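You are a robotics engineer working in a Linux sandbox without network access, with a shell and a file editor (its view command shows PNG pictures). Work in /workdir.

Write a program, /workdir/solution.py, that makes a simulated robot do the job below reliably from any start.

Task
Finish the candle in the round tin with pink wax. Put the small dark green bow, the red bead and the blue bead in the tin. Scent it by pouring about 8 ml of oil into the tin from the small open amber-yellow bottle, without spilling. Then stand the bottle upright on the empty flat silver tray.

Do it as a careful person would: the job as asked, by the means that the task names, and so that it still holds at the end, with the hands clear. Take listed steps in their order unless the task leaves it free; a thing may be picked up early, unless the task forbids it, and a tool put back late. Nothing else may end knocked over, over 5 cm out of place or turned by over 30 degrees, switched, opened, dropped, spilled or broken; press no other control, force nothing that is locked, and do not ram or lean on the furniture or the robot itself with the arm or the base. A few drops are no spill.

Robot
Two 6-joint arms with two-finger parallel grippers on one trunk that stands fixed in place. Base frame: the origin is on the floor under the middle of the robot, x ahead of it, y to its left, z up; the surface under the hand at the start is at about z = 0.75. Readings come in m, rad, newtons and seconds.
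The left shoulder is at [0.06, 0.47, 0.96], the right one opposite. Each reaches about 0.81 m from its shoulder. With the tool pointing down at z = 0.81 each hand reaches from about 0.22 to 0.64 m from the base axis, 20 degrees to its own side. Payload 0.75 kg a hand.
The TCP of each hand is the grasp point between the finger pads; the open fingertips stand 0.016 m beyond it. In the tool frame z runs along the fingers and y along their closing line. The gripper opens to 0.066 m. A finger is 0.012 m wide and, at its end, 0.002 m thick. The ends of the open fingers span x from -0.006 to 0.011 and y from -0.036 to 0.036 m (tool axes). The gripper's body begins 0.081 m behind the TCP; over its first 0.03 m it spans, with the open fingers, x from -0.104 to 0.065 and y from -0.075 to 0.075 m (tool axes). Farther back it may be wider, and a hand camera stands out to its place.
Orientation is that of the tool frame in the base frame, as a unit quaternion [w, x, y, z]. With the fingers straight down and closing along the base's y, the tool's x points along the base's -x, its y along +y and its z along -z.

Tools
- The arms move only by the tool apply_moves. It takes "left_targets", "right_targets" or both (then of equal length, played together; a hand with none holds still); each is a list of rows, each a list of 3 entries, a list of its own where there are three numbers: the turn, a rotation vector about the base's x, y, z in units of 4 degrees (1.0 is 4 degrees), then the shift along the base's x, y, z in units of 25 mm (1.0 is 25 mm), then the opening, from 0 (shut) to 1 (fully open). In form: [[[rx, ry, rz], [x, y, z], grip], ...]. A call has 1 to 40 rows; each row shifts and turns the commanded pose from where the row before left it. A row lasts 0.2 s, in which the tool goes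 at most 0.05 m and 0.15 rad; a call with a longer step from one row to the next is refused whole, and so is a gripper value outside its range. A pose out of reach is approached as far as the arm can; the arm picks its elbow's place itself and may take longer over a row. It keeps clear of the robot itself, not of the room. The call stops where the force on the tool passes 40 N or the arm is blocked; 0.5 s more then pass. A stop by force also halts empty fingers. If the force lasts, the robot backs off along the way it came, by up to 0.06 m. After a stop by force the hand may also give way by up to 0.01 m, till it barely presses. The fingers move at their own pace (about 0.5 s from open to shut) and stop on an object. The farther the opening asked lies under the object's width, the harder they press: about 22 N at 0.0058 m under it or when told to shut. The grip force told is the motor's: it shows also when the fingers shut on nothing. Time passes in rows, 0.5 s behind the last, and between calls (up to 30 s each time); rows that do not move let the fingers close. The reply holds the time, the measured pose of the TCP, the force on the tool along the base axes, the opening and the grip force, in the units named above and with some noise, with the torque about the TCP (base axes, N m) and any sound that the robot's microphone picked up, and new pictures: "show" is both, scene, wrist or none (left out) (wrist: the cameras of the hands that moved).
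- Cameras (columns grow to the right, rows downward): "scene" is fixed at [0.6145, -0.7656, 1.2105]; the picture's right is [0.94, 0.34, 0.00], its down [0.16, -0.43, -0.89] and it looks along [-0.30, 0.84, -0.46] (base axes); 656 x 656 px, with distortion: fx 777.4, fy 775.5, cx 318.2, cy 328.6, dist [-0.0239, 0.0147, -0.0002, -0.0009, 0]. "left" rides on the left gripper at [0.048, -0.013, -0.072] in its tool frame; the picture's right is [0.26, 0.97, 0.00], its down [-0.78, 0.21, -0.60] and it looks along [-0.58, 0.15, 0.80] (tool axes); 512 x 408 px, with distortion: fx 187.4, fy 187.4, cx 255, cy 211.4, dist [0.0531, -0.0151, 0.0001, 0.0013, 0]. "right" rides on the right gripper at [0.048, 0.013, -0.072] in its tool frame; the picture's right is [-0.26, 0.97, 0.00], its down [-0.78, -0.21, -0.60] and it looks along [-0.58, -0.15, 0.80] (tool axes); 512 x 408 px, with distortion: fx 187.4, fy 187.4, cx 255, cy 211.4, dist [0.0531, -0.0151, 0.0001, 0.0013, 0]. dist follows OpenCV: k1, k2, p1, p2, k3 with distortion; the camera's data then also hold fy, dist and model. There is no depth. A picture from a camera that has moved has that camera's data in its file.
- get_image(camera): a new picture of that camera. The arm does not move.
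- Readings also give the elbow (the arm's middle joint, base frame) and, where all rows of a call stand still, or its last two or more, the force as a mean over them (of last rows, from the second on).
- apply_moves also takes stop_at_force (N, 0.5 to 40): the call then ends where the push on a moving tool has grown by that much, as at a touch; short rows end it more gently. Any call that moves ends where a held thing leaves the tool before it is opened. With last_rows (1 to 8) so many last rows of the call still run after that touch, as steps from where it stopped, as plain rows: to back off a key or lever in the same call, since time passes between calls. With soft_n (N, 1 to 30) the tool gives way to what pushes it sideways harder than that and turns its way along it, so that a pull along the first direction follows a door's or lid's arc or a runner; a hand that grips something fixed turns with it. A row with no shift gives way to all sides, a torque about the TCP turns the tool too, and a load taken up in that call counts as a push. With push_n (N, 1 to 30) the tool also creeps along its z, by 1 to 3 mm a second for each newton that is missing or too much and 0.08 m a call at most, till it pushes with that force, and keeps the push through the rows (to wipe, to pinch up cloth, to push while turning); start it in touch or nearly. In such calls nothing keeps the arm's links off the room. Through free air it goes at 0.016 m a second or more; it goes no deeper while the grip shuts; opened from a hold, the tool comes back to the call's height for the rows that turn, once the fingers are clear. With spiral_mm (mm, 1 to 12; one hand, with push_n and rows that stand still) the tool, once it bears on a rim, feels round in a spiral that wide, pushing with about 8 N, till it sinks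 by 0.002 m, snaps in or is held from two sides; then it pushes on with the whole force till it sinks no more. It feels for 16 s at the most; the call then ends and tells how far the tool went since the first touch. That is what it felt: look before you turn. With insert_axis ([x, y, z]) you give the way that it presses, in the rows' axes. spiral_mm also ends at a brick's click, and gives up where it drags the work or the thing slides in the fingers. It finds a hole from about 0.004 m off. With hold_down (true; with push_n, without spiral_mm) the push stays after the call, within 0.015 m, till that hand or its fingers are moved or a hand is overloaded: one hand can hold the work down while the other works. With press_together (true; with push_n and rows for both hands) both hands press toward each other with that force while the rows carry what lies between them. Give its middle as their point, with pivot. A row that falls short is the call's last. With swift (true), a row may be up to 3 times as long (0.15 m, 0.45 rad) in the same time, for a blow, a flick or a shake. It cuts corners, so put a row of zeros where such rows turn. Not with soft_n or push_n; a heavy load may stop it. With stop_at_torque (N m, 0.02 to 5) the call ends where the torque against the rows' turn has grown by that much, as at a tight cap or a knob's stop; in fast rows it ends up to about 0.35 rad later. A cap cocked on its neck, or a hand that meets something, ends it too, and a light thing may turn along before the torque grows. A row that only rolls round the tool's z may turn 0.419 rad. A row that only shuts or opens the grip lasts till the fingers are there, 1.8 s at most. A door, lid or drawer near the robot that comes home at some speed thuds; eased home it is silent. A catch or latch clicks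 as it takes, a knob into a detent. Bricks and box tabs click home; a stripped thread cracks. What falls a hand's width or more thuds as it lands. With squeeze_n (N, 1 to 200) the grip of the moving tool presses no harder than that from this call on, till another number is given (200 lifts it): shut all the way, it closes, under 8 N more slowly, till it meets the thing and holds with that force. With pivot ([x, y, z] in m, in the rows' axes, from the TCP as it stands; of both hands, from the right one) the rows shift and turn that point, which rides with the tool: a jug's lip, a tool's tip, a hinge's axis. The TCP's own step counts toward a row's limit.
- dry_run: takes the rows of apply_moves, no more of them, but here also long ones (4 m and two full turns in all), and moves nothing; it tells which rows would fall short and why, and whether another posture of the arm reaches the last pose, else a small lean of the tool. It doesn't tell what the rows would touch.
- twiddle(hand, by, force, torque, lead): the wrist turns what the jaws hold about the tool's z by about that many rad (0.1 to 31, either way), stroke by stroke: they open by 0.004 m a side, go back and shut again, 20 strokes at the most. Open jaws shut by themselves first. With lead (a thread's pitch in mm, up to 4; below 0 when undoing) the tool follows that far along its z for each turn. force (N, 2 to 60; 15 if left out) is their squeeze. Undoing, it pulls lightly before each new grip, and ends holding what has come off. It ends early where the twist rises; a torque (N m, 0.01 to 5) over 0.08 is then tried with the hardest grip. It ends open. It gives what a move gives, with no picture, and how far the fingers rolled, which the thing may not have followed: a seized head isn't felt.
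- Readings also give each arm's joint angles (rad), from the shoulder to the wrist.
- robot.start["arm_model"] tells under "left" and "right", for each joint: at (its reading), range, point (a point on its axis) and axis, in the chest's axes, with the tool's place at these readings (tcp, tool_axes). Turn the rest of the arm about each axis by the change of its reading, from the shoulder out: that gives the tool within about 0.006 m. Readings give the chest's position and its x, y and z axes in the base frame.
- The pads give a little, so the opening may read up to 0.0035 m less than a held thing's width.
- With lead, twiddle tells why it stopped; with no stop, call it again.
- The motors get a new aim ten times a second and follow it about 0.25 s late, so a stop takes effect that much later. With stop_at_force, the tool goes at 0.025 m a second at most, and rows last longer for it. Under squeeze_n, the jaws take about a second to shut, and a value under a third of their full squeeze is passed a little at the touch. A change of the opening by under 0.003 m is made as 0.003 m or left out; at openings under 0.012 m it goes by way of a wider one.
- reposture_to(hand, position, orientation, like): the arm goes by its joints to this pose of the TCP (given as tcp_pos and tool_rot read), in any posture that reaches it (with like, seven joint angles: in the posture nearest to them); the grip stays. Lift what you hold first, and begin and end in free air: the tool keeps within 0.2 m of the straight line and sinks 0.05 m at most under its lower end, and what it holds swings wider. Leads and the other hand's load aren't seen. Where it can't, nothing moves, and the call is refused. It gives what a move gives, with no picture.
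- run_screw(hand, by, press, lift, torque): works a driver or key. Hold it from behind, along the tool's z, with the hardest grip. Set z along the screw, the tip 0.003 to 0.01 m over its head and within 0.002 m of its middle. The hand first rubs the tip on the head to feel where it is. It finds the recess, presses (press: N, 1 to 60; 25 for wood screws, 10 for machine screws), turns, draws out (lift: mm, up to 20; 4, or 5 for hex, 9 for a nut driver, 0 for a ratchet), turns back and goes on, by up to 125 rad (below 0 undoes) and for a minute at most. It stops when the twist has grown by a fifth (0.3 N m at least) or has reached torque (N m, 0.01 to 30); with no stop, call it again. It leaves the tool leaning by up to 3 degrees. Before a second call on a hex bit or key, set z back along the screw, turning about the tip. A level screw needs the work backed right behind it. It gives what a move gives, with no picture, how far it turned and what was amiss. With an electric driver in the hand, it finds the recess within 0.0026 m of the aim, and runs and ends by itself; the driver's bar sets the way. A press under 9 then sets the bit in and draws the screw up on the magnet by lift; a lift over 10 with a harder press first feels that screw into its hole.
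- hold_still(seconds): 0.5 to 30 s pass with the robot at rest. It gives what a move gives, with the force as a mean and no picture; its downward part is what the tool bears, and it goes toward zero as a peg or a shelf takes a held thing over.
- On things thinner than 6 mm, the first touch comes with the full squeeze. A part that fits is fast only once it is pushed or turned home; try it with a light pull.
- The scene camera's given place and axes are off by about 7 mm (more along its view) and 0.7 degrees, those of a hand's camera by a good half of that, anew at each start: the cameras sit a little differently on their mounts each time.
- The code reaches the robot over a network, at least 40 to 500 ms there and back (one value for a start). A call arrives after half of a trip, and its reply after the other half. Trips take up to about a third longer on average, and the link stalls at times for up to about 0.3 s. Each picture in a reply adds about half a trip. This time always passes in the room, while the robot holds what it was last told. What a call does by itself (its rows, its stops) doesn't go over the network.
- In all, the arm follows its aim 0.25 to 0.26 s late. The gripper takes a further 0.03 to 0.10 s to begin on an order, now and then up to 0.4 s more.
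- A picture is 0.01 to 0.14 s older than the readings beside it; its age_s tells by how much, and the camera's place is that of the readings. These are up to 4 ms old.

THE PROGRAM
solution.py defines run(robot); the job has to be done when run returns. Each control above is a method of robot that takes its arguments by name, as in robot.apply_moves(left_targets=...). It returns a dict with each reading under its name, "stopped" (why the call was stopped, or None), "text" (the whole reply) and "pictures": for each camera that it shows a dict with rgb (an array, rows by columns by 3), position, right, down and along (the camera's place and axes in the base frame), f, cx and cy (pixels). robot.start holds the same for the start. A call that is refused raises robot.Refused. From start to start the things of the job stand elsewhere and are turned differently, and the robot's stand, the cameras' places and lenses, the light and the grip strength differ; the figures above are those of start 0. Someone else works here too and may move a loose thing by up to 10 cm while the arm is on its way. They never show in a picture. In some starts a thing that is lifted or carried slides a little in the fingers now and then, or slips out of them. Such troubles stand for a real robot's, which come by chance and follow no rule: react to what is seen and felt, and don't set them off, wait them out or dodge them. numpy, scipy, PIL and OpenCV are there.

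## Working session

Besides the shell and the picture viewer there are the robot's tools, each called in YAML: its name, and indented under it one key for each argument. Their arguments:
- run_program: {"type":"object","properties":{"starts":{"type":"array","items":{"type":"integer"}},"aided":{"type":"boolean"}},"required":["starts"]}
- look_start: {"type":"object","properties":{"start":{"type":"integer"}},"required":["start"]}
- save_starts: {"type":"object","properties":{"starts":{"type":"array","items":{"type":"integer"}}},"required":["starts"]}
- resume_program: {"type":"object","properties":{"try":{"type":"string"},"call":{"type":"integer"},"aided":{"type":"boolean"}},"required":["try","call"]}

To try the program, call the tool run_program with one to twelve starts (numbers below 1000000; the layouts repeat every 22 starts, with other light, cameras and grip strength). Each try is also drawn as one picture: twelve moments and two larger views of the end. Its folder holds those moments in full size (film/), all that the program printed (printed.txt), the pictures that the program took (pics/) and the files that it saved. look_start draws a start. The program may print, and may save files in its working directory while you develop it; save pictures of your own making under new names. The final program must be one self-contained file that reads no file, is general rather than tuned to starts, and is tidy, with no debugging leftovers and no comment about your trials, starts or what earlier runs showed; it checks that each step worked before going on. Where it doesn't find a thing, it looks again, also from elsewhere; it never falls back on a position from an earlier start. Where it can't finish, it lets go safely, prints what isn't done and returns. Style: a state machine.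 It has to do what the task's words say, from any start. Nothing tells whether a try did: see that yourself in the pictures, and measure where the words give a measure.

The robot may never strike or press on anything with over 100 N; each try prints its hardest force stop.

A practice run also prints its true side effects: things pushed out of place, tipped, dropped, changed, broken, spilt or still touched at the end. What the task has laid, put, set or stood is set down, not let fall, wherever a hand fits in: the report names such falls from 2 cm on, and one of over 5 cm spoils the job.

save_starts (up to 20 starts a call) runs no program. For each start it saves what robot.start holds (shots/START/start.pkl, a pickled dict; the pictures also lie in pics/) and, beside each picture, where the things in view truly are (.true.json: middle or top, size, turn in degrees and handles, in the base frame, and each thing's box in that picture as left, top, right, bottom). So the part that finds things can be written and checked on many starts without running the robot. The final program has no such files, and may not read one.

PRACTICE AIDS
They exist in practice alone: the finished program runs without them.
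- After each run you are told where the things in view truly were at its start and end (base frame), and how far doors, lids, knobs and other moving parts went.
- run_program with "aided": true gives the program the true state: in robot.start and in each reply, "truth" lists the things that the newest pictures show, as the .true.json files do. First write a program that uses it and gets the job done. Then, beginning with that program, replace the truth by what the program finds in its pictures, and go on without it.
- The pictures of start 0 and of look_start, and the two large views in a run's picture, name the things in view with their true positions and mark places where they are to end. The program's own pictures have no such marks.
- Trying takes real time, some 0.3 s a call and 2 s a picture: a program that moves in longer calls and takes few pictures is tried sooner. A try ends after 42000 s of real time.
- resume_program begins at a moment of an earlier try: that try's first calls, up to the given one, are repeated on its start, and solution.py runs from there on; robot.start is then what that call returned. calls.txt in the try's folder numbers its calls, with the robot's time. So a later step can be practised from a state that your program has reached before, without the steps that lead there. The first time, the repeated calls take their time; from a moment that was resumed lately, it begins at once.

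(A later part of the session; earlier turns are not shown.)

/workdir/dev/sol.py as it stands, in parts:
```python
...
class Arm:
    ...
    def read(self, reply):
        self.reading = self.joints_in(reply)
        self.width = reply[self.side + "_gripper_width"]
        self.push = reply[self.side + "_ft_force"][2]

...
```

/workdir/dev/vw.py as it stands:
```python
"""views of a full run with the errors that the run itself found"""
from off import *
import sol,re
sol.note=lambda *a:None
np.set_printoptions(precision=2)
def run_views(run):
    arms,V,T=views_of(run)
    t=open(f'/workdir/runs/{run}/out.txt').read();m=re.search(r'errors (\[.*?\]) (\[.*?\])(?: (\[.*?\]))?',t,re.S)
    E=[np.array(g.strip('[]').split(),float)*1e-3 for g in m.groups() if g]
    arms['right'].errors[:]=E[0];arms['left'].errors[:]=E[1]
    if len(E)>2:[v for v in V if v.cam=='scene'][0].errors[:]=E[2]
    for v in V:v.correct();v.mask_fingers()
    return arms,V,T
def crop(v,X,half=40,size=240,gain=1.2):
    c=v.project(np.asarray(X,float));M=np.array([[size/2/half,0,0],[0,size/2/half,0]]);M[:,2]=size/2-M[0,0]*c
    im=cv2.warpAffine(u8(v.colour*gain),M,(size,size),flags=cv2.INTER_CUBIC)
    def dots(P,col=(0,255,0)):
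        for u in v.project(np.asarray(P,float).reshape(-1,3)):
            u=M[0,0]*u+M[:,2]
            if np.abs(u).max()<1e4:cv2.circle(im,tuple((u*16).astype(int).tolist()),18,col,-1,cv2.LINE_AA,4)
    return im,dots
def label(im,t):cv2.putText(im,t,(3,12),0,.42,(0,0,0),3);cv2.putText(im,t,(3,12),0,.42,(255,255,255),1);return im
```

```bash
cd /workdir; cat src/g_room.py src/i_plan.py; cat dev/mk.sh dev/use.sh dev/final.py
```

```text
# ---------------------------------------------------------------------------------------------
# What stands where, and ways past it

BENCH, POT, TIN_INSIDE = "bench", "pot", "inside of the tin"
MARGIN = 0.02       # the gap kept where there is room for it


# Points on the hand in the tool frame: finger rail, camera, motor housing; and on one finger.
HAND_SHELL = np.vstack(
    [lattice((-32, 0, 32), range(-75, 76, 25), (-81, -110)), lattice((40, 66), (-35, 0, 35), (-66, -100))]
    + [lattice([x], (-27, 0, 27), [z]) for x, z in ((-60, -85), (-84, -95), (-108, -105), (-128, -125), (-110, -150), (-60, -150))])
FINGER_SHELL = np.vstack([lattice(xs, (0, thick), [z]) for z, xs, thick in (
    (16, (-1, 9), 2), (8, (-4, 11), 6), (0, (-7, 12), 9), (-15, (-14, 14), 18), (-30, (-20, 17), 26),
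    (-45, (-27, 20), 30), (-60, (-32, 22), 32))])
LINK_RADIUS = 0.04


def hand_shell(opening):
    finger = FINGER_SHELL + [0, opening / 2, 0]
    return np.vstack([HAND_SHELL, finger, finger * [1, -1, 1]])


def solid(place, top, radius=0.0, half=(0, 0), heading=0.0, bottom=0.0, hollow=False):
    """An upright prism whose plan is a rectangle grown by `radius`; if hollow, only its wall."""
    return (*place[:2], heading, *half, radius, bottom, top, hollow)


class Room:
    """The places of the things' feet and their headings, and the checks of postures against them."""

    def __init__(self):
        self.places, self.headings = {}, {}
        self.in_tin = {}        # the trinkets there, each with its offset from the tin's middle
        self.random = np.random.default_rng(0)
        self.whim = np.zeros(3)     # a liking for some headings, so that a step that has failed is tried another way

    def solids(self, but):
        known = {name: place for name, place in self.places.items() if name not in but}
        found = [solid((0, 0), 0.85, half=(0.19, 1))]       # the robot's own stand
        if BENCH not in but:
            found.append(solid((0, 0), TABLE, half=(2, 2)))
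        for name, place in known.items():
            if name == TIN:
                found.append(solid(place, TABLE + TIN_HEIGHT, TIN_RADIUS - 0.001, hollow=TIN_INSIDE in but))
            elif name == BOTTLE:
                found.append(solid(place, place[2] + BOTTLE_HEIGHT, BOTTLE_RADIUS))
            elif name == TRAY:
                found.append(solid(place, TABLE + TRAY_HEIGHT, half=TRAY_HALF, heading=self.headings[TRAY]))
            elif name == POT:       # with its hot plate, its handle, and the clutter behind and beside it
                heading = self.headings[POT]
                found += [solid(place, TABLE + 0.15, 0.105),
                          solid(place + level(heading) * HANDLE_END / 2, HANDLE_LEVEL + 0.01, 0.018,
                                (HANDLE_END / 2 - 0.018, 0), heading, HANDLE_LEVEL - 0.008),
                          solid(place + [0.48, 0, 0], TABLE + 0.1, half=(0.5, 1)),
                          solid(place + [0, 0.4, 0], TABLE + 0.04, half=(0.08, 0.26))]
            else:
                found.append(solid(place, place[2] + KINDS[name].height, KINDS[name].radius))
        return np.array(found, np.float32).T

    def gaps(self, arm, postures, shell, but=()):
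        """The gap between the arm and each solid, for each posture; `shell` is the hand with its load."""
        elbow, wrist, axes = arm.links(postures)
        tcp = wrist + HAND * axes[..., 2]
        links = [wrist + share * (end - wrist) for end, shares in ((tcp, (0.15, 0.3)), (elbow, np.arange(0, 1, 0.12))) for share in shares]
        points = np.concatenate([tcp[:, None] + shell @ np.swapaxes(axes, 1, 2), np.stack(links, 1)], 1)
        px, py, pz = np.moveaxis(points, -1, 0).astype(np.float32)[..., None]
        x, y, heading, half_x, half_y, radius, bottom, top, hollow = self.solids(but)
        along = np.abs((px - x) * np.cos(heading) + (py - y) * np.sin(heading)) - half_x
        aside = np.abs((py - y) * np.cos(heading) - (px - x) * np.sin(heading)) - half_y
        flat = np.hypot(along.clip(0), aside.clip(0)) + np.maximum(along, aside).clip(None, 0) - radius
        flat, high = np.where(hollow > 0, np.abs(flat), flat), np.maximum(pz - top, bottom - pz)
        gaps = np.hypot(flat.clip(0), high.clip(0)) + np.maximum(flat, high).clip(None, 0)
        gaps[:, len(shell):] -= LINK_RADIUS
        return gaps.min(1)

    def rate(self, arm, places, axes, shell, but=()):
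        """How roomy and easy each row of tool poses is: 1 at best, -inf where it can't be done."""
        postures = arm.inverse(places, axes)
        possible = np.flatnonzero(np.abs(np.diff(postures, axis=1)).max((1, 2)) < 0.7)
        scores = np.full(len(places), -np.inf)
        for part in np.array_split(possible, 1 + len(possible) // 50) if len(possible) else ():
            q = postures[part]
            gap = self.gaps(arm, q.reshape(-1, 6), shell, but).reshape(len(part), -1).min(1)
            strain = ((1 - np.minimum(q - JOINT_LOW, JOINT_HIGH - q) / 0.3).clip(0) ** 2).sum(-1).max(-1)
            scores[part] = np.where(gap > 0.001, np.sqrt(gap.clip(0, MARGIN) / MARGIN) - 0.5 * strain, -np.inf)
        return scores

    def route(self, arm, goal, shell, rise, upright=None):
        """Postures from the arm's own to `goal`, with gaps that widen away from both ends if they can.

        Trees of ways grow from both ends till they meet. Detours go up to `rise` high; `upright` is a tool axis to keep so."""
        ends = np.array([arm.posture, goal])
        end_gaps = self.gaps(arm, ends, shell) - 0.003
        places, axes = arm.forward(ends)
        swing = turn_of(axes[1] @ axes[0].T)

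        def clear(path):
            track, track_axes = arm.forward(path)
            if upright is not None and (track_axes @ upright)[:, 2].min() < math.cos(0.5):
                return False
            wanted = (end_gaps + widening * length(track[:, None] - places)[..., None]).min(1).clip(None, MARGIN)
            return (self.gaps(arm, path, shell) >= wanted).all()

        def grown(tree, stop):
            for path in (tree[0], *sorted(tree[1:], key=lambda path: length(path[-1] - stop))[:2]):
                onward = arm.way(path[-1], stop)
                if clear(onward):
                    tree.append(np.vstack([path, onward[1:]]))
                    return tree[-1]
            return None

        for widening, widths in ((0.2, np.linspace(0, 0.5, 300)), (0, np.linspace(0, 1.2, 900))):
            if clear(arm.way(*ends)):
                return arm.way(*ends)
            trees = [ends[:1]], [ends[1:]]
            for wide in widths ** 0.7:
                share = np.clip(self.random.uniform(-0.2, 1.2), 0, 1)
                detour = self.random.normal(0, 0.15 * wide, 3) * [1, 1, 0] + rise * min(1, 4 * wide) * self.random.uniform(0.3, 1) * UP
                stop = arm.inverse(places[0] + share * (places[1] - places[0]) + detour,
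                                   rot(2, self.random.normal(0, wide)) @ turn(share * swing) @ axes[0])
                if not np.isnan(stop).any():
                    there, back = grown(trees[0], stop), grown(trees[1], stop)
                    if there is not None and back is not None:
                        return np.vstack([there, back[-2::-1]])
        raise Trouble(f"there is no free way for the {arm.side} arm")


# ---------------------------------------------------------------------------------------------
# Choosing the tool's poses

TRINKETS = (BOW, RED_BEAD, BLUE_BEAD)
HEADINGS = np.radians(np.arange(-180, 180, 15))
TRINKET_LEANS = np.radians([0, 10, 20, 30, 40])
TRINKET_OPENING = 0.038
NIP = np.array([0.004, 0, 0.011])       # where in the tool frame a trinket is held
CARRY = 0.045 * UP                      # things are carried low, just over the tin
NIP_SHORT = 0.002                       # the hand hangs lower than it reads, so a trinket is this much nearer than it looks
DROP_HEIGHT = WAX_LEVEL + 0.011         # of the fingertips as they let a trinket go: just clear of the wick
DROP_RADIUS = 0.0112                    # midway between the wick and the tin's wall


@dataclass
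class Plan:
    """A pose of the tool; false if it can't be had."""
    score: float
    place: np.ndarray
    axes: np.ndarray
    way: int = 0        # of the roll that pours

    def __bool__(self):
        return bool(self.score > -np.inf)


def combine(*values):
    """All combinations of the values, as one array for each."""
    indices = np.indices([len(v) for v in values]).reshape(len(values), -1)
    return [np.asarray(v)[i] for v, i in zip(values, indices)]


def nipping(foot, axes):
    """The TCP's place with the fingertips on the level of `foot` and the nip over it."""
    depth = -(axes @ FINGER_OUTLINE[1:3].T)[..., 2, :].min(-1)
    return foot - (axes @ NIP) * [1, 1, 0] + depth[..., None] * UP


def trinket_shell(name):
    """Points on the hand and around the trinket in it."""
    return np.vstack([hand_shell(0.02), NIP + 0.002 * UP + KINDS[name].radius * level(np.arange(8) * math.pi / 4)])


def withdrawal(name, axes):
    """The shift that takes the open hand clear of a thing."""
    return -0.07 * axes[..., 2] if name == BOTTLE else 0.06 * UP


def shifted(places, axes, *offsets):
    """Rows of poses: each pose, and then that pose moved by each of the offsets."""
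    return np.stack([places] + [places + offset for offset in offsets], 1), np.stack([axes] * (1 + len(offsets)), 1)


def best_plan(room, arm, poses, shell, but, liking=0.0):
    """The first pose of the best row of poses; of equals, the nearest to the arm's own."""
    places, axes = poses
    change = np.nan_to_num(np.abs(arm.inverse(places[:, 0], axes[:, 0]) - arm.posture).max(-1))
    scores = room.rate(arm, places, axes, shell, but) + liking - 0.04 * change + axes[:, 0, :, 1] @ room.whim
    return Plan(scores.max(), places[scores.argmax(), 0], axes[scores.argmax(), 0])


def plan_take(room, arm, name, foot):
    if name == BOTTLE:
        axes, offsets = PLAIN_HOLD.standing(np.radians(np.arange(-180, 180, 5)))
        poses = shifted(foot + offsets, axes, CARRY, withdrawal(name, axes) / 2, withdrawal(name, axes))
        return best_plan(room, arm, poses, hand_shell(FULL_OPENING), (name,))
    headings, leans = combine(HEADINGS, TRINKET_LEANS)
    axes = tool_axes(headings, leans)
    liking = -0.4 * leans ** 2 - (name == BOW) * np.sin(headings - room.headings[name]) ** 2
    poses = shifted(nipping(foot, axes), axes, withdrawal(name, axes) / 2, withdrawal(name, axes))
    return best_plan(room, arm, poses, hand_shell(TRINKET_OPENING), (name, BENCH), liking)


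def plan_set(room, arm, name, hold, feet, liking, but=()):
    """A plan to set a thing down with its foot on one of `feet`."""
    if name == BOTTLE:
        headings, index = combine(HEADINGS, np.arange(len(feet)))
        axes, offsets = hold.standing(headings)
        places, shell, liking = feet[index] + offsets, np.vstack([hand_shell(FULL_OPENING), hold.shell()]), liking[index]
    else:
        headings, leans, index = combine(HEADINGS[::2], TRINKET_LEANS, np.arange(len(feet)))
        axes = tool_axes(headings, leans)
        places, shell, liking = nipping(feet[index], axes), trinket_shell(name), liking[index] - 0.4 * leans ** 2
    return best_plan(room, arm, shifted(places, axes, CARRY, withdrawal(name, axes)), shell, (name, BENCH, *but), liking)


def plan_drop(room, arm, name):
    """A plan to let a trinket go just over the wax, beside the wick and away from those that lie there.

    The bow goes in crosswise, since it is too long to fit between the wick and the wall."""
    headings, leans, bearings = combine(HEADINGS[::2], TRINKET_LEANS, np.radians((-90, 90) if name == BOW else range(0, 360, 45)))
    offsets, axes = DROP_RADIUS * level(headings + bearings), tool_axes(headings, leans)
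    gaps = [length((offsets - offset)[:, :2]) - KINDS[other].radius for other, offset in room.in_tin.items()]
    liking = np.min(gaps + [np.full(len(offsets), 0.015)], axis=0) / 0.02 - 0.75 - 0.4 * leans ** 2
    poses = shifted(nipping([*room.places[TIN][:2], DROP_HEIGHT] + offsets, axes), axes, CARRY, withdrawal(name, axes))
    return best_plan(room, arm, poses, trinket_shell(name), (name, BENCH, TIN_INSIDE), liking)


def plan_stand(room, arm, hold):
    """A plan to stand the bottle on the tray, well inside its rim."""
    x, y = combine(np.linspace(-1, 1, 7), np.linspace(-1, 1, 3))
    offsets = np.c_[np.c_[x, y] * (TRAY_HALF - 0.04), 0 * x] @ rot(2, room.headings[TRAY]).T
    return plan_set(room, arm, BOTTLE, hold, [*room.places[TRAY][:2], TRAY_FLOOR] + offsets, -0.15 * (x ** 2 + y ** 2), (TRAY,))


def plan_pour(room, arm, hold, tilt):
    """A plan for the upright bottle beside the tin, such that a roll to that tilt brings its lip over the wax."""
    axes, plans = hold.standing(HEADINGS)[0], []
    for way in (1, -1):
        lip, onward = hold.lip(axes @ rot(2, way * hold.roll_for(tilt)))
        places = (room.places[TIN] - 0.001 * onward - lip) * [1, 1, 0] + (TABLE - (axes @ hold.foot)[:, 2:]) * UP + CARRY
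        rolled = axes[:, None] @ rot(2, way * np.linspace(0, hold.roll_for(math.radians(102)), 7))
        plans.append(best_plan(room, arm, (np.stack([places] * 7, 1), rolled), hold.shell(), (BOTTLE, TIN_INSIDE)))
        plans[-1].way = way
    return max(plans, key=lambda plan: plan.score)


cd /workdir; cat src/*.py > dev/sol.py
# usage: sh use.sh [config text]
cd /workdir; sh dev/mk.sh; python3 - "$1" <<'P'
import sys
open('/workdir/solution.py','w').write(open('/workdir/dev/wrapper.py').read().replace('#CONFIG',sys.argv[1]))
P
"""src -> self-contained solution.py"""
import glob,re,ast
t=''.join(open(f).read() for f in sorted(glob.glob('/workdir/src/*.py')))
t=''.join(l for l in t.splitlines(True) if not re.match(r'\s*note\(',l))
assert 'note(' not in t
ast.parse(t)
open('/workdir/dev/final_solution.py','w').write(t)
print(len(t.splitlines()),'lines; longest',max(map(len,t.splitlines())))
```

```bash
cd /workdir; sh dev/use.sh ""; python3 -c "import ast;ast.parse(open('dev/sol.py').read())"; diff <(cat src/*.py) dev/sol.py && echo same
```

```text
same
```

run_program:
  starts: [103,113,114,110,101,97]
  aided: true

```text
start 103: the program ran to its end; ended at 321 s after 187 calls; force stops 0; side effects: none; picture: runs/038_start103/film.png
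truly, at the start (base frame, m): green resin bow middle [0.619, -0.225, 0.752], turned -50.0 degrees; candle tin middle [0.492, -0.105, 0.763], turned -52.0 degrees; red glass bead middle [0.371, -0.1, 0.757], turned -115.0 degrees; blue glass bead middle [0.61, -0.129, 0.757], turned 148.0 degrees; yellow fragrance oil bottle middle [0.57, 0.089, 0.783], turned -44.0 degrees; cooling tray middle [0.39, 0.119, 0.756], turned 3.0 degrees; yellow fragrance oil bottle cap middle [0.41, -0.04, 0.757], turned -90.0 degrees; hot plate dial middle [0.675, 0.029, 0.778], turned to 0.0 degrees (shut 0.0, open 243.0); steel stirring spoon middle [0.728, 0.061, 0.858], turned 28.0 degrees; steel melting pot middle [0.719, 0.079, 0.85], turned -97.0 degrees
truly, at the end (base frame, m): candle tin middle [0.492, -0.106, 0.763], turned -52.0 degrees; red glass bead middle [0.495, -0.091, 0.76], turned -40.0 degrees; blue glass bead middle [0.505, -0.107, 0.761], turned 113.0 degrees; yellow fragrance oil bottle middle [0.396, 0.12, 0.787], turned -13.0 degrees; cooling tray middle [0.39, 0.119, 0.756], turned 3.0 degrees; white glass bead middle [0.53, -0.26, 0.757], turned -90.0 degrees; glue gun plug middle [0.663, 0.532, 0.757], turned -70.0 degrees
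truly, parts that move: hot plate dial turns from 0 (shut) to 243 (open) degrees: 0 at the start, 0 to 0 on the way, 0 at the end; yellow socket button slides from 0 (shut) to 3 (open) mm: -0 at the start, -0 to -0 on the way, -0 at the end; green socket button slides from 0 (shut) to 3 (open) mm: -0 at the start, -0 to -0 on the way, -0 at the end; red socket button slides from 0 (shut) to 3 (open) mm: -0 at the start, -0 to -0 on the way, -0 at the end; blue socket button slides from 0 (shut) to 3 (open) mm: -0 at the start, -0 to -0 on the way, -0 at the end; tweezers leaf turns from 6 (shut) to 0 (open) degrees: -0 at the start, -0 to -0 on the way, -0 at the end
8.3 ml of 8 ml of oil are poured

start 113: the program ran to its end; ended at 290 s after 194 calls; force stops 0; side effects: none; picture: runs/038_start113/film.png
truly, at the start (base frame, m): green resin bow middle [0.568, -0.156, 0.752], turned 160.0 degrees; candle tin middle [0.452, -0.055, 0.763], turned 167.0 degrees; red glass bead middle [0.285, -0.091, 0.757], turned 46.0 degrees; blue glass bead middle [0.606, -0.232, 0.757], turned 146.0 degrees; yellow fragrance oil bottle middle [0.569, 0.026, 0.783], turned -3.0 degrees; cooling tray middle [0.408, 0.227, 0.756], turned 154.0 degrees; yellow fragrance oil bottle cap middle [0.36, -0.04, 0.757], turned -90.0 degrees; white glass bead middle [0.48, -0.26, 0.757], turned -90.0 degrees; hot plate dial middle [0.625, 0.029, 0.778], turned to 0.0 degrees (shut 0.0, open 243.0)
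truly, at the end (base frame, m): green resin bow middle [0.437, -0.058, 0.756], turned -79.0 degrees; candle tin middle [0.448, -0.059, 0.763], turned 166.0 degrees; red glass bead middle [0.451, -0.048, 0.761], turned -61.0 degrees; blue glass bead middle [0.452, -0.068, 0.761], turned -134.0 degrees; yellow fragrance oil bottle middle [0.38, 0.171, 0.787], turned 21.0 degrees; cooling tray middle [0.408, 0.227, 0.756], turned 154.0 degrees; white glass bead middle [0.48, -0.26, 0.757], turned -90.0 degrees; steel tweezers middle [0.668, -0.358, 0.754], turned 1.0 degrees; tweezers leaf middle [0.655, -0.349, 0.755], turned to -0.0 degrees (shut 6.0, open 0.0)
truly, parts that move: hot plate dial turns from 0 (shut) to 243 (open) degrees: 0 at the start, 0 to 0 on the way, 0 at the end; tweezers leaf turns from 6 (shut) to 0 (open) degrees: -0 at the start, -0 to -0 on the way, -0 at the end; blue socket button slides from 0 (shut) to 3 (open) mm: -0 at the start, -0 to -0 on the way, -0 at the end; yellow socket button slides from 0 (shut) to 3 (open) mm: -0 at the start, -0 to -0 on the way, -0 at the end; green socket button slides from 0 (shut) to 3 (open) mm: -0 at the start, -0 to -0 on the way, -0 at the end
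drop: the right hand does not get to its place
7.4 ml of 8 ml of oil are poured

start 114: the program ran to its end; ended at 486 s after 283 calls; force stops 0; side effects: none; picture: runs/038_start114/film.png
truly, at the start (base frame, m): green resin bow middle [0.447, -0.082, 0.752], turned 16.0 degrees; candle tin middle [0.546, -0.047, 0.763], turned 22.0 degrees; red glass bead middle [0.305, -0.153, 0.757], turned -64.0 degrees; blue glass bead middle [0.455, -0.299, 0.757], turned -159.0 degrees; yellow fragrance oil bottle middle [0.568, 0.037, 0.783], turned 78.0 degrees; cooling tray middle [0.298, 0.219, 0.756], turned 6.0 degrees; yellow fragrance oil bottle cap middle [0.36, -0.04, 0.757], turned -90.0 degrees; white glass bead middle [0.48, -0.26, 0.757], turned -90.0 degrees
truly, at the end (base frame, m): candle tin middle [0.545, -0.045, 0.763], turned 26.0 degrees; red glass bead middle [0.547, -0.055, 0.76], turned -78.0 degrees; blue glass bead middle [0.551, -0.038, 0.76], turned 145.0 degrees; yellow fragrance oil bottle middle [0.303, 0.172, 0.787], turned 132.0 degrees; cooling tray middle [0.298, 0.219, 0.756], turned 6.0 degrees; white glass bead middle [0.48, -0.26, 0.757], turned -90.0 degrees; glue gun plug middle [0.613, 0.532, 0.757], turned -70.0 degrees; steel tweezers middle [0.668, -0.358, 0.754], turned 1.0 degrees; tweezers leaf middle [0.655, -0.35, 0.755], turned to -0.0 degrees (shut 6.0, open 0.0); glue gun cord middle [0.676, 0.423, 0.763]
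truly, parts that move: tweezers leaf turns from 6 (shut) to 0 (open) degrees: -0 at the start, -0 to -0 on the way, -0 at the end; hot plate dial turns from 0 (shut) to 243 (open) degrees: 0 at the start, 0 to 0 on the way, 0 at the end; blue socket button slides from 0 (shut) to 3 (open) mm: -0 at the start, -0 to -0 on the way, -0 at the end; yellow socket button slides from 0 (shut) to 3 (open) mm: -0 at the start, -0 to -0 on the way, -0 at the end; green socket button slides from 0 (shut) to 3 (open) mm: -0 at the start, -0 to -0 on the way, -0 at the end; red socket button slides from 0 (shut) to 3 (open) mm: -0 at the start, -0 to -0 on the way, -0 at the end
nip: the green bow has moved
approach: the bottle is out of reach
9.6 ml of 8 ml of oil are poured

start 110: the program ran to its end; ended at 317 s after 204 calls; force stops 0; side effects: none; picture: runs/038_start110/film.png
truly, at the start (base frame, m): green resin bow middle [0.487, -0.269, 0.752], turned -42.0 degrees; candle tin middle [0.537, -0.193, 0.763], turned 66.0 degrees; red glass bead middle [0.297, -0.093, 0.757], turned 19.0 degrees; blue glass bead middle [0.529, -0.322, 0.757], turned 5.0 degrees; yellow fragrance oil bottle middle [0.405, -0.031, 0.783], turned -56.0 degrees; cooling tray middle [0.412, 0.181, 0.756], turned 101.0 degrees; yellow fragrance oil bottle cap middle [0.36, -0.09, 0.757], turned -90.0 degrees; white glass bead middle [0.48, -0.31, 0.757], turned -90.0 degrees; hot plate dial middle [0.625, -0.021, 0.778], turned to 0.0 degrees (shut 0.0, open 243.0); steel stirring spoon middle [0.678, 0.011, 0.858], turned 28.0 degrees; steel melting pot middle [0.669, 0.029, 0.85], turned -97.0 degrees; tweezers leaf middle [0.655, -0.4, 0.755], turned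 to -0.0 degrees (shut 6.0, open 0.0); steel tweezers middle [0.668, -0.408, 0.754], turned 1.0 degrees; hot plate middle [0.71, 0.016, 0.785], turned -91.0 degrees; blue socket button middle [0.676, 0.242, 0.781], slid to -0.0 (shut 0.0, open 0.003); hot plate plug middle [0.712, 0.22, 0.791], turned -95.0 degrees
truly, at the end (base frame, m): candle tin middle [0.536, -0.192, 0.763], turned 65.0 degrees; red glass bead middle [0.537, -0.178, 0.761], turned -42.0 degrees; blue glass bead middle [0.548, -0.19, 0.761], turned -3.0 degrees; yellow fragrance oil bottle middle [0.374, 0.153, 0.787], turned -27.0 degrees; cooling tray middle [0.412, 0.181, 0.756], turned 101.0 degrees; white glass bead middle [0.48, -0.31, 0.757], turned -90.0 degrees; glue gun plug middle [0.613, 0.482, 0.757], turned -70.0 degrees; steel tweezers middle [0.668, -0.408, 0.754], turned 1.0 degrees; tweezers leaf middle [0.655, -0.4, 0.755], turned to -0.0 degrees (shut 6.0, open 0.0); kitchen scale tare button middle [0.539, 0.725, 0.769], slid to -0.0 (shut 0.0, open 0.002); yellow fragrance oil bottle cap middle [0.36, -0.09, 0.757], turned -90.0 degrees
truly, parts that move: hot plate dial turns from 0 (shut) to 243 (open) degrees: 0 at the start, 0 to 0 on the way, 0 at the end; tweezers leaf turns from 6 (shut) to 0 (open) degrees: -0 at the start, -0 to -0 on the way, -0 at the end; blue socket button slides from 0 (shut) to 3 (open) mm: -0 at the start, -0 to -0 on the way, -0 at the end; yellow socket button slides from 0 (shut) to 3 (open) mm: -0 at the start, -0 to -0 on the way, -0 at the end; green socket button slides from 0 (shut) to 3 (open) mm: -0 at the start, -0 to -0 on the way, -0 at the end; red socket button slides from 0 (shut) to 3 (open) mm: -0 at the start, -0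 to -0 on the way, -0 at the end; orange socket button slides from 0 (shut) to 3 (open) mm: -0 at the start, -0 to -0 on the way, -0 at the end; kitchen scale tare button slides from 0 (shut) to 2 (open) mm: -0 at the start, -0 to -0 on the way, -0 at the end
7.6 ml of 8 ml of oil are poured

start 101: the program ran to its end; ended at 382 s after 246 calls; force stops 0; side effects: none; picture: runs/038_start101/film.png
truly, at the start (base frame, m): green resin bow middle [0.467, -0.367, 0.752], turned 7.0 degrees; candle tin middle [0.494, -0.128, 0.763], turned 163.0 degrees; red glass bead middle [0.488, -0.235, 0.757], turned 54.0 degrees; blue glass bead middle [0.446, -0.243, 0.757], turned 137.0 degrees; yellow fragrance oil bottle middle [0.557, 0.005, 0.783], turned -161.0 degrees; cooling tray middle [0.339, 0.263, 0.756], turned -165.0 degrees; yellow fragrance oil bottle cap middle [0.36, -0.09, 0.757], turned -90.0 degrees; white glass bead middle [0.48, -0.31, 0.757], turned -90.0 degrees; hot plate dial middle [0.625, -0.021, 0.778], turned to 0.0 degrees (shut 0.0, open 243.0); steel stirring spoon middle [0.678, 0.011, 0.858], turned 28.0 degrees; steel melting pot middle [0.669, 0.029, 0.85], turned -97.0 degrees; blue socket button middle [0.676, 0.242, 0.781], slid to -0.0 (shut 0.0, open 0.003); hot plate middle [0.71, 0.016, 0.785], turned -91.0 degrees; hot plate plug middle [0.712, 0.22, 0.791], turned -95.0 degrees; tweezers leaf middle [0.655, -0.4, 0.755], turned to -0.0 degrees (shut 6.0, open 0.0); steel tweezers middle [0.668, -0.408, 0.754], turned 1.0 degrees
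truly, at the end (base frame, m): green resin bow middle [0.483, -0.128, 0.756], turned 106.0 degrees; candle tin middle [0.494, -0.129, 0.763], turned 162.0 degrees; red glass bead middle [0.5, -0.139, 0.761], turned 14.0 degrees; blue glass bead middle [0.495, -0.114, 0.761], turned 117.0 degrees; yellow fragrance oil bottle middle [0.333, 0.196, 0.787], turned -136.0 degrees; cooling tray middle [0.339, 0.263, 0.756], turned -165.0 degrees; white glass bead middle [0.48, -0.31, 0.757], turned -90.0 degrees; glue gun plug middle [0.613, 0.482, 0.757], turned -70.0 degrees; kitchen scale tare button middle [0.539, 0.725, 0.769], slid to -0.0 (shut 0.0, open 0.002); steel tweezers middle [0.668, -0.408, 0.754], turned 1.0 degrees; tweezers leaf middle [0.655, -0.4, 0.755], turned to -0.0 degrees (shut 6.0, open 0.0); yellow fragrance oil bottle cap middle [0.36, -0.09, 0.757], turned -90.0 degrees
truly, parts that move: hot plate dial turns from 0 (shut) to 243 (open) degrees: 0 at the start, 0 to 0 on the way, 0 at the end; blue socket button slides from 0 (shut) to 3 (open) mm: -0 at the start, -0 to -0 on the way, -0 at the end; tweezers leaf turns from 6 (shut) to 0 (open) degrees: -0 at the start, -0 to -0 on the way, -0 at the end; yellow socket button slides from 0 (shut) to 3 (open) mm: -0 at the start, -0 to -0 on the way, -0 at the end; green socket button slides from 0 (shut) to 3 (open) mm: -0 at the start, -0 to -0 on the way, -0 at the end; red socket button slides from 0 (shut) to 3 (open) mm: -0 at the start, -0 to -0 on the way, -0 at the end; kitchen scale tare button slides from 0 (shut) to 2 (open) mm: -0 at the start, -0 to -0 on the way, -0 at the end; pink table drawer slides from 0 (shut) to 210 (open) mm: 0 at the start, 0 to 0 on the way, 0 at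 the end
nip: the green bow has moved
8.1 ml of 8 ml of oil are poured

start 97: the program ran to its end; ended at 287 s after 168 calls; force stops 0; side effects: none; picture: runs/038_start97/film.png
truly, at the start (base frame, m): green resin bow middle [0.346, -0.144, 0.752], turned -133.0 degrees; candle tin middle [0.435, -0.156, 0.763], turned 81.0 degrees; red glass bead middle [0.417, -0.263, 0.757], turned -67.0 degrees; blue glass bead middle [0.543, -0.155, 0.757], turned 23.0 degrees; yellow fragrance oil bottle middle [0.416, -0.076, 0.783], turned 57.0 degrees; cooling tray middle [0.468, 0.117, 0.756], turned 152.0 degrees; white glass bead middle [0.48, -0.31, 0.757], turned -90.0 degrees; yellow fragrance oil bottle cap middle [0.36, -0.09, 0.757], turned -90.0 degrees; tweezers leaf middle [0.655, -0.399, 0.755], turned to -0.0 degrees (shut 6.0, open 0.0); steel tweezers middle [0.668, -0.408, 0.754], turned 1.0 degrees; hot plate dial middle [0.625, -0.021, 0.778], turned to 0.0 degrees (shut 0.0, open 243.0); steel stirring spoon middle [0.678, 0.011, 0.858], turned 28.0 degrees
truly, at the end (base frame, m): green resin bow middle [0.425, -0.158, 0.758], turned -175.0 degrees; candle tin middle [0.435, -0.156, 0.763], turned 81.0 degrees; red glass bead middle [0.45, -0.156, 0.761], turned -95.0 degrees; blue glass bead middle [0.44, -0.166, 0.761], turned -43.0 degrees; yellow fragrance oil bottle middle [0.447, 0.075, 0.787], turned 106.0 degrees; cooling tray middle [0.468, 0.117, 0.756], turned 152.0 degrees; white glass bead middle [0.48, -0.31, 0.757], turned -90.0 degrees; steel tweezers middle [0.668, -0.408, 0.754], turned 1.0 degrees; tweezers leaf middle [0.655, -0.399, 0.755], turned to -0.0 degrees (shut 6.0, open 0.0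); yellow fragrance oil bottle cap middle [0.36, -0.09, 0.757], turned -90.0 degrees
truly, parts that move: tweezers leaf turns from 6 (shut) to 0 (open) degrees: -0 at the start, -0 to -0 on the way, -0 at the end; hot plate dial turns from 0 (shut) to 243 (open) degrees: 0 at the start, 0 to 0 on the way, 0 at the end; yellow socket button slides from 0 (shut) to 3 (open) mm: -0 at the start, -0 to -0 on the way, -0 at the end; green socket button slides from 0 (shut) to 3 (open) mm: -0 at the start, -0 to -0 on the way, -0 at the end; red socket button slides from 0 (shut) to 3 (open) mm: -0 at the start, -0 to -0 on the way, -0 at the end; orange socket button slides from 0 (shut) to 3 (open) mm: -0 at the start, -0 to -0 on the way, -0 at the end; blue socket button slides from 0 (shut) to 3 (open) mm: -0 at the start, -0 to -0 on the way, -0 at the end
7.5 ml of 8 ml of oil are poured
```

```bash
cd /workdir; grep -E "==|TROUBLE|OIL|POUR|TRUE|worth|hold|half" runs/038_start114/out.txt | tail -70 | cut -c1-200
```

```text
== survey None right call 0 cpu 0
== choose None right call 40 cpu 10
  worth right [0.94 0.27]
  worth left [-0.16 -0.24]
== approach green bow right call 41 cpu 10
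== nip green bow right call 43 cpu 10
TROUBLE the green bow has moved
== recover green bow right call 50 cpu 11
== survey green bow right call 53 cpu 11
== choose green bow right call 93 cpu 17
  worth right [0.76 0.29]
  worth left [ 0.24 -0.41]
== approach green bow right call 94 cpu 18
== nip green bow right call 96 cpu 18
== deliver green bow right call 107 cpu 18
== drop green bow right call 108 cpu 18
== choose green bow right call 118 cpu 18
  worth right [1.11 0.18]
  worth left [ 0.37 -0.93]
== approach red bead right call 119 cpu 19
== nip red bead right call 121 cpu 19
== deliver red bead right call 133 cpu 19
== drop red bead right call 134 cpu 19
== choose red bead right call 141 cpu 19
  worth right [1.07 0.02]
  worth left [ -inf -0.92]
== approach blue bead right call 142 cpu 20
== nip blue bead right call 144 cpu 20
== deliver blue bead right call 158 cpu 20
== drop blue bead right call 159 cpu 20
== choose blue bead right call 171 cpu 21
  worth right [-0.11  0.92  0.85]
  worth left [-inf 0.32 0.94]
== approach bottle right call 172 cpu 21
TROUBLE the bottle is out of reach
== recover bottle right call 174 cpu 21
== survey bottle right call 177 cpu 21
== choose bottle right call 217 cpu 27
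  worth right [-0.01  0.94  0.85]
  worth left [-inf 0.39 0.86]
== approach bottle right call 218 cpu 27
== grasp bottle right call 220 cpu 27
  hold [ 4.46  0.12 -3.41] [-2.24 -0.54] 0.45 0.0333
== deliver bottle right call 235 cpu 28
== pour bottle right call 236 cpu 29
  hold [ 6.62 -0.21 -5.74] [-0.08 -0.24] 0.47 0.0333
  OIL 12.17 0.85 expected
  hold [ 0.86 -0.48 -2.03] [-0.37  0.05] 0.63 0.0333
  hold [ 1.79 -0.72 -2.34] [-0.21 -0.13] 0.61 0.0333
  half [ 2.44 -0.23 -1.3 ] miss [1.48 0.12]
  POUR [87.31 87.34  0.  ] from 12.17 keep 8.17 lip [ 0.76 -0.46 67.79]
  TRUE tilt 87 lip onward -3.2 aside 5.3 over rim 42.1
== pour bottle right call 251 cpu 31
  hold [ 1.44 -0.1  -2.75] [-0.53 -0.14] 0.62 0.0333
  OIL 9.49 0.87 expected
  hold [ 0.63 -0.51 -2.56] [-2.37  0.32] 0.64 0.0333
  half [0.81 1.32 4.67] miss [-0.    2.16]
  POUR [92.39 92.37  1.03] from 9.49 keep 4.17 lip [ 0.68  2.1  77.59]
  TRUE tilt 94 lip onward -5.2 aside 5.5 over rim 50.1
== pour bottle right call 263 cpu 33
  hold [ 1.23 -0.35 -3.15] [-0.07 -0.19] 0.65 0.0333
  OIL 2.75 0.5 expected
  hold [ 1.25 -0.3  -2.34] [-1.87  0.34] 0.65 0.0333
  OIL 2.61 0.55 expected
== stand bottle right call 270 cpu 35
  hold [-0.1  -1.19 -2.21] [-1.37  0.51] 0.73 0.0327
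== inspect bottle right call 278 cpu 36
== choose bottle right call 283 cpu 37
== park bottle right call 283 cpu 37
```

```bash
cd /workdir; for s in 103 113 114 110 101 97; do echo $s; grep -E "touched|  down|closed|TROUBLE" runs/038_start$s/out.txt | cut -c1-160; done; cd dev; python3 relstat.py 038 2>&1 | tail -30
```

```text
103
  touched -0.09461378903696804 [-0.77 -0.68 -0.09]
  down [-0.77 -0.68 -0.09] -1.0
  closed 0.0118
  touched -0.39865701729258074 [ 1.85  0.07 -0.4 ]
  down [ 1.85  0.07 -0.4 ] -4.7
  closed 0.0124
  touched 0.9051033404012809 [0.44 0.22 0.02]
  down [0.44 0.22 0.02] -2.3
  closed 0.0124
  closed 0.0329
  down [3.46 0.11 0.89]
113
  touched 3.041012652389874 [2.5  2.95 4.31]
  down [0.27 0.75 3.33] -4.3
  closed 0.0118
TROUBLE the right hand does not get to its place
  touched 2.2984311142428826 [-1.33 -2.02  2.39]
  down [-1.25 -0.46  2.74] 0.5
  closed 0.0125
  touched 2.2492076125434357 [ 0.24 -1.12  3.81]
  down [ 0.24 -1.12  3.81] -1.7
  closed 0.0125
  closed 0.0326
  down [2.33 2.48 6.97]
114
TROUBLE the green bow has moved
  touched 2.374828885738478 [2.01 1.73 2.48]
  down [-0.8  -0.58  2.92] 2.2
  closed 0.0117
  touched 0.7276290034835542 [-1.04 -1.03  1.13]
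  down [-1.04 -1.03  1.13] 0.3
  closed 0.0126
  touched 0.8163192505182826 [0.81 0.69 0.82]
  down [0.81 0.69 0.82] -2.2
  closed 0.0123
TROUBLE the bottle is out of reach
  closed 0.0333
  down [2.25 0.78 3.07]
110
  touched 2.5634062405418545 [0.5  1.71 2.56]
  down [0.5  1.71 2.56] -2.5
  closed 0.0118
  touched 1.641650484148438 [0.72 0.24 1.64]
  down [0.72 0.24 1.64] -4.7
  closed 0.0125
  touched 3.541623480955103 [4.03 1.21 6.8 ]
  down [ 1.75 -1.43  4.54] 5.9
  closed 0.0124
  closed 0.034
  down [1.2  2.98 3.4 ]
101
TROUBLE the green bow has moved
  touched 6.01627058139198 [0.87 2.48 5.53]
  down [-0.34  0.62  5.53] -5.4
  closed 0.0118
  touched 4.068035130610936 [-1.09  0.41  4.07]
  down [-1.09  0.41  4.07] -4.1
  closed 0.0122
  touched 3.727275002459174 [ 1.66 -1.62  4.18]
  down [-1.48  0.93  3.95] -6.8
  closed 0.0125
  closed 0.0334
  down [1.32 1.33 0.82]
97
  touched 1.476575777075162 [1.07 0.38 1.9 ]
  down [1.07 0.38 1.9 ] -5.2
  closed 0.0117
  touched 0.557708448868266 [-2.09 -1.26  0.56]
  down [-0.96 -0.94  0.76] 4.7
  closed 0.0126
  touched 0.9939625780512884 [1.24 0.58 0.46]
  down [1.24 0.58 0.46] -3.2
  closed 0.0124
  closed 0.0325
  down [-0.23  2.04  2.63]
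038_start101 gree r lean  5 x   2.9 y   8.0 r  8.5 z 24.0 -> r 10
038_start101 red  r lean 15 x   0.2 y  -9.0 r  9.0 z 29.0 -> r 9
038_start101 blue r lean  5 x  -6.0 y  -2.1 r  6.3 z 29.0 -> r 10
038_start103 gree r lean  9 x   1.8 y -12.0 r 12.2 z 24.0 -> r 12
038_start103 red  r lean  8 x  -8.1 y   0.2 r  8.1 z 31.0 -> r 11
038_start103 blue r lean  9 x -11.0 y  -0.9 r 11.0 z 29.0 -> r 12
038_start110 gree r lean  3 x  -3.0 y  10.2 r 10.6 z 23.0 -> r 11
038_start110 red  r lean  9 x -12.1 y  -0.2 r 12.1 z 30.0 -> r 13
038_start110 blue r lean 12 x  -8.1 y   0.2 r  8.1 z 28.0 -> r 13
038_start113 gree r lean 23 x   1.2 y  11.6 r 11.7 z 19.0 -> r 12
038_start113 red  r lean 12 x -10.3 y   0.9 r 10.3 z 27.0 -> r 10
038_start113 blue r lean 32 x   6.6 y  -4.6 r  8.1 z 20.0 -> r 8
038_start114 gree r lean 31 x  -0.4 y  11.4 r 11.4 z 23.0 -> r 11
038_start114 red  r lean 30 x   6.4 y  -8.3 r 10.4 z 32.0 -> r 15
038_start114 blue r lean 40 x -10.4 y  -6.1 r 12.1 z 32.0 -> r 14
038_start97 gree r lean  1 x   3.2 y   9.7 r 10.2 z 24.0 -> r 11
038_start97 red  r lean  1 x -11.0 y  -0.3 r 11.0 z 30.0 -> r 15
038_start97 blue r lean  1 x -11.3 y   1.3 r 11.4 z 30.0 -> r 12
```

```bash
cd /workdir; cat src/h_oil.py
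```

```text
# ---------------------------------------------------------------------------------------------
# The bottle in the hand

ML_PER_METRE = 885                  # what the bottle's body holds for its height
MENISCUS = 0.0025                   # how far oil stands over the lip before it runs
BOTTLE_LEAN = math.radians(55)      # lets the hand's camera see the bottle from the side
BOTTLE_GRIP, BOTTLE_AHEAD = 0.039, 0.0045       # the TCP over its foot, and its axis ahead of the TCP


@dataclass
class Hold:
    """The foot and the axis of the bottle in the tool frame."""
    foot: np.ndarray
    axis: np.ndarray

    @property
    def slipping(self):
        """Whether the fingers have come near the neck or the bottle has swung far."""
        return -self.foot @ self.axis > BOTTLE_GRIP + 0.011 or self.axis @ PLAIN_HOLD.axis < math.cos(0.18)

    def shell(self):
        aside = unit(np.cross(self.axis, [0, 1, 0]))
        ring = BOTTLE_RADIUS * level(np.arange(8) * math.pi / 4)[:, :2] @ [aside, np.cross(self.axis, aside)]
        return np.vstack([hand_shell(2 * BOTTLE_RADIUS)] + [self.foot + h * self.axis + ring for h in np.linspace(0, BOTTLE_HEIGHT, 4)])

    def standing(self, headings):
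        """Tool axes that have the bottle upright, and the TCP's place from its foot."""
        axes = tool_axes(headings, math.acos(-self.axis[2]))
        return axes, -axes @ self.foot

    def lip(self, axes):
        """Where oil leaves the tilted bottle, from the TCP, and the level direction that it goes in."""
        axis = axes @ self.axis
        downhill = unit(axis[..., 2:] * axis - UP)
        return axes @ self.foot + BOTTLE_HEIGHT * axis + NECK_RADIUS * downhill, unit(axis * [1, 1, 0])

    def tilt(self, axes):
        return math.acos(np.clip((axes @ self.axis)[2], -1, 1))

    def roll_for(self, tilt):
        """The roll about the tool's z that tilts the upright bottle so far."""
        square = self.axis[2] ** 2
        return math.acos(np.clip((math.cos(tilt) - square) / (1 - square), -1, 1))


PLAIN_HOLD = Hold(tool_axes(0, BOTTLE_LEAN).T @ [BOTTLE_AHEAD, 0, -BOTTLE_GRIP], tool_axes(0, BOTTLE_LEAN).T @ UP)


def kept_at(tilt):
    """How much the bottle can hold at this tilt."""
    step = 2e-4
    heights, across = np.meshgrid(np.arange(BOTTLE_FLOOR, BOTTLE_HEIGHT, step), np.arange(-BORE, BORE, step))
    chords = 2 * np.sqrt((np.interp(heights, [0.048, 0.053], [BORE, NECK_BORE]) ** 2 - across ** 2).clip(0))
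    wet = (heights - BOTTLE_HEIGHT) * math.cos(tilt) + (across + NECK_BORE) * math.sin(tilt) < MENISCUS
    return chords[wet].sum() * step ** 2 / (math.pi * BORE ** 2) * ML_PER_METRE


def tilt_keeping(volume):
    """The tilt at which the bottle holds just this much."""
    tilts = np.radians(np.arange(115, 20, -1.0))
    return np.interp(volume, [kept_at(tilt) for tilt in tilts], tilts)


def bottle_arcs(eye, foot, axis, height, radius, side):
    """Arcs on the near (side 1) or far (-1) side of bottles, with the way to the foot on their left as seen from `eye`."""
    toward, aside, _ = around_bottle(eye, foot, axis)
    angles = np.linspace(1.15, -1.15, 17)[:, None]
    return (foot + height * axis)[:, None] + radius * (side * np.cos(angles) * toward + np.sin(angles) * aside)


def fit_hold(view, hold, spread):
    """The bottle's pose in the tool frame from close by, and how well it matches.

    `spread` is how far it may be from `hold`: shifted onward, aside and up, and tipped onward and aside."""
    frame = np.array([np.cross([0, 1, 0], hold.axis), [0, 1, 0], hold.axis])

    def poses(trials):
        tipped = trials[:, 3:] @ frame[:2]
        return hold.foot + trials[:, :3] @ frame - BOTTLE_GRIP * tipped, unit(hold.axis + tipped)

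    def score(trials, coarse):
        foot, axis = poses(trials)
        foot, axis, gap = view.from_tool(foot), axis @ view.tool[1].T, 1.2 + 3 * coarse
        sides = np.tanh(-view.across(view.amber, bottle_outline(view.place, foot, axis), gap) / 0.2)
        mouth = np.tanh(-view.across(view.yellow, bottle_arcs(view.place, foot, axis, BOTTLE_HEIGHT, NECK_RADIUS, -1), gap) / 0.12)
        base = np.tanh(view.across(view.amber, bottle_arcs(view.place, foot, axis, 0, BORE, 1), gap) / 0.2)
        return 0.6 * sides.mean(-1) + 0.1 * mouth.mean(-1) + 0.3 * base.mean(-1) - 0.006 * ((trials / spread) ** 2).sum(-1)

    best, match = search(score, np.zeros(5), spread, 11, 700)
    foot, axis = poses(best[None])
    return Hold(foot[0], axis[0]), match


def find_hold(view):
    """How the bottle sits in the fingers, however far it has slid, and how well that matches."""
    fits = [fit_hold(view, Hold(PLAIN_HOLD.foot - slid * PLAIN_HOLD.axis, PLAIN_HOLD.axis),
                     np.array([0.004, 0.001, 0.004, 0.08, 0.012])) for slid in np.arange(0, 0.035, 0.006)]
    return fit_hold(view, max(fits, key=lambda fit: fit[1])[0], np.array([0.002, 0.0005, 0.002, 0.04, 0.005]))


def oil_volume(views, hold, most):
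    """How much the upright bottle holds, from the outline of the oil's surface, and how clear that is."""
    volumes, match = np.arange(0.5, most, 0.08), 0
    for view in views:
        middles = view.from_tool(hold.foot + np.outer(BOTTLE_FLOOR + volumes / ML_PER_METRE, hold.axis))
        near, far = (view.across(np.log(view.colour + 0.05), bottle_arcs(view.place, middles, UP, 0, BORE, side), 1.0)
                     for side in (1, -1))
        match = match + (2 * np.tanh(near[..., 1:].mean(-1) / 0.15) + np.tanh(length(far) / 0.2)).mean(-1) / 3 / len(views)
    best = match.argmax()
    weights = (match - 0.7 * match[best]).clip(0) * (np.abs(volumes - volumes[best]) < 1.2)
    return weights @ volumes / (weights.sum() + 1e-9), match[best]
```

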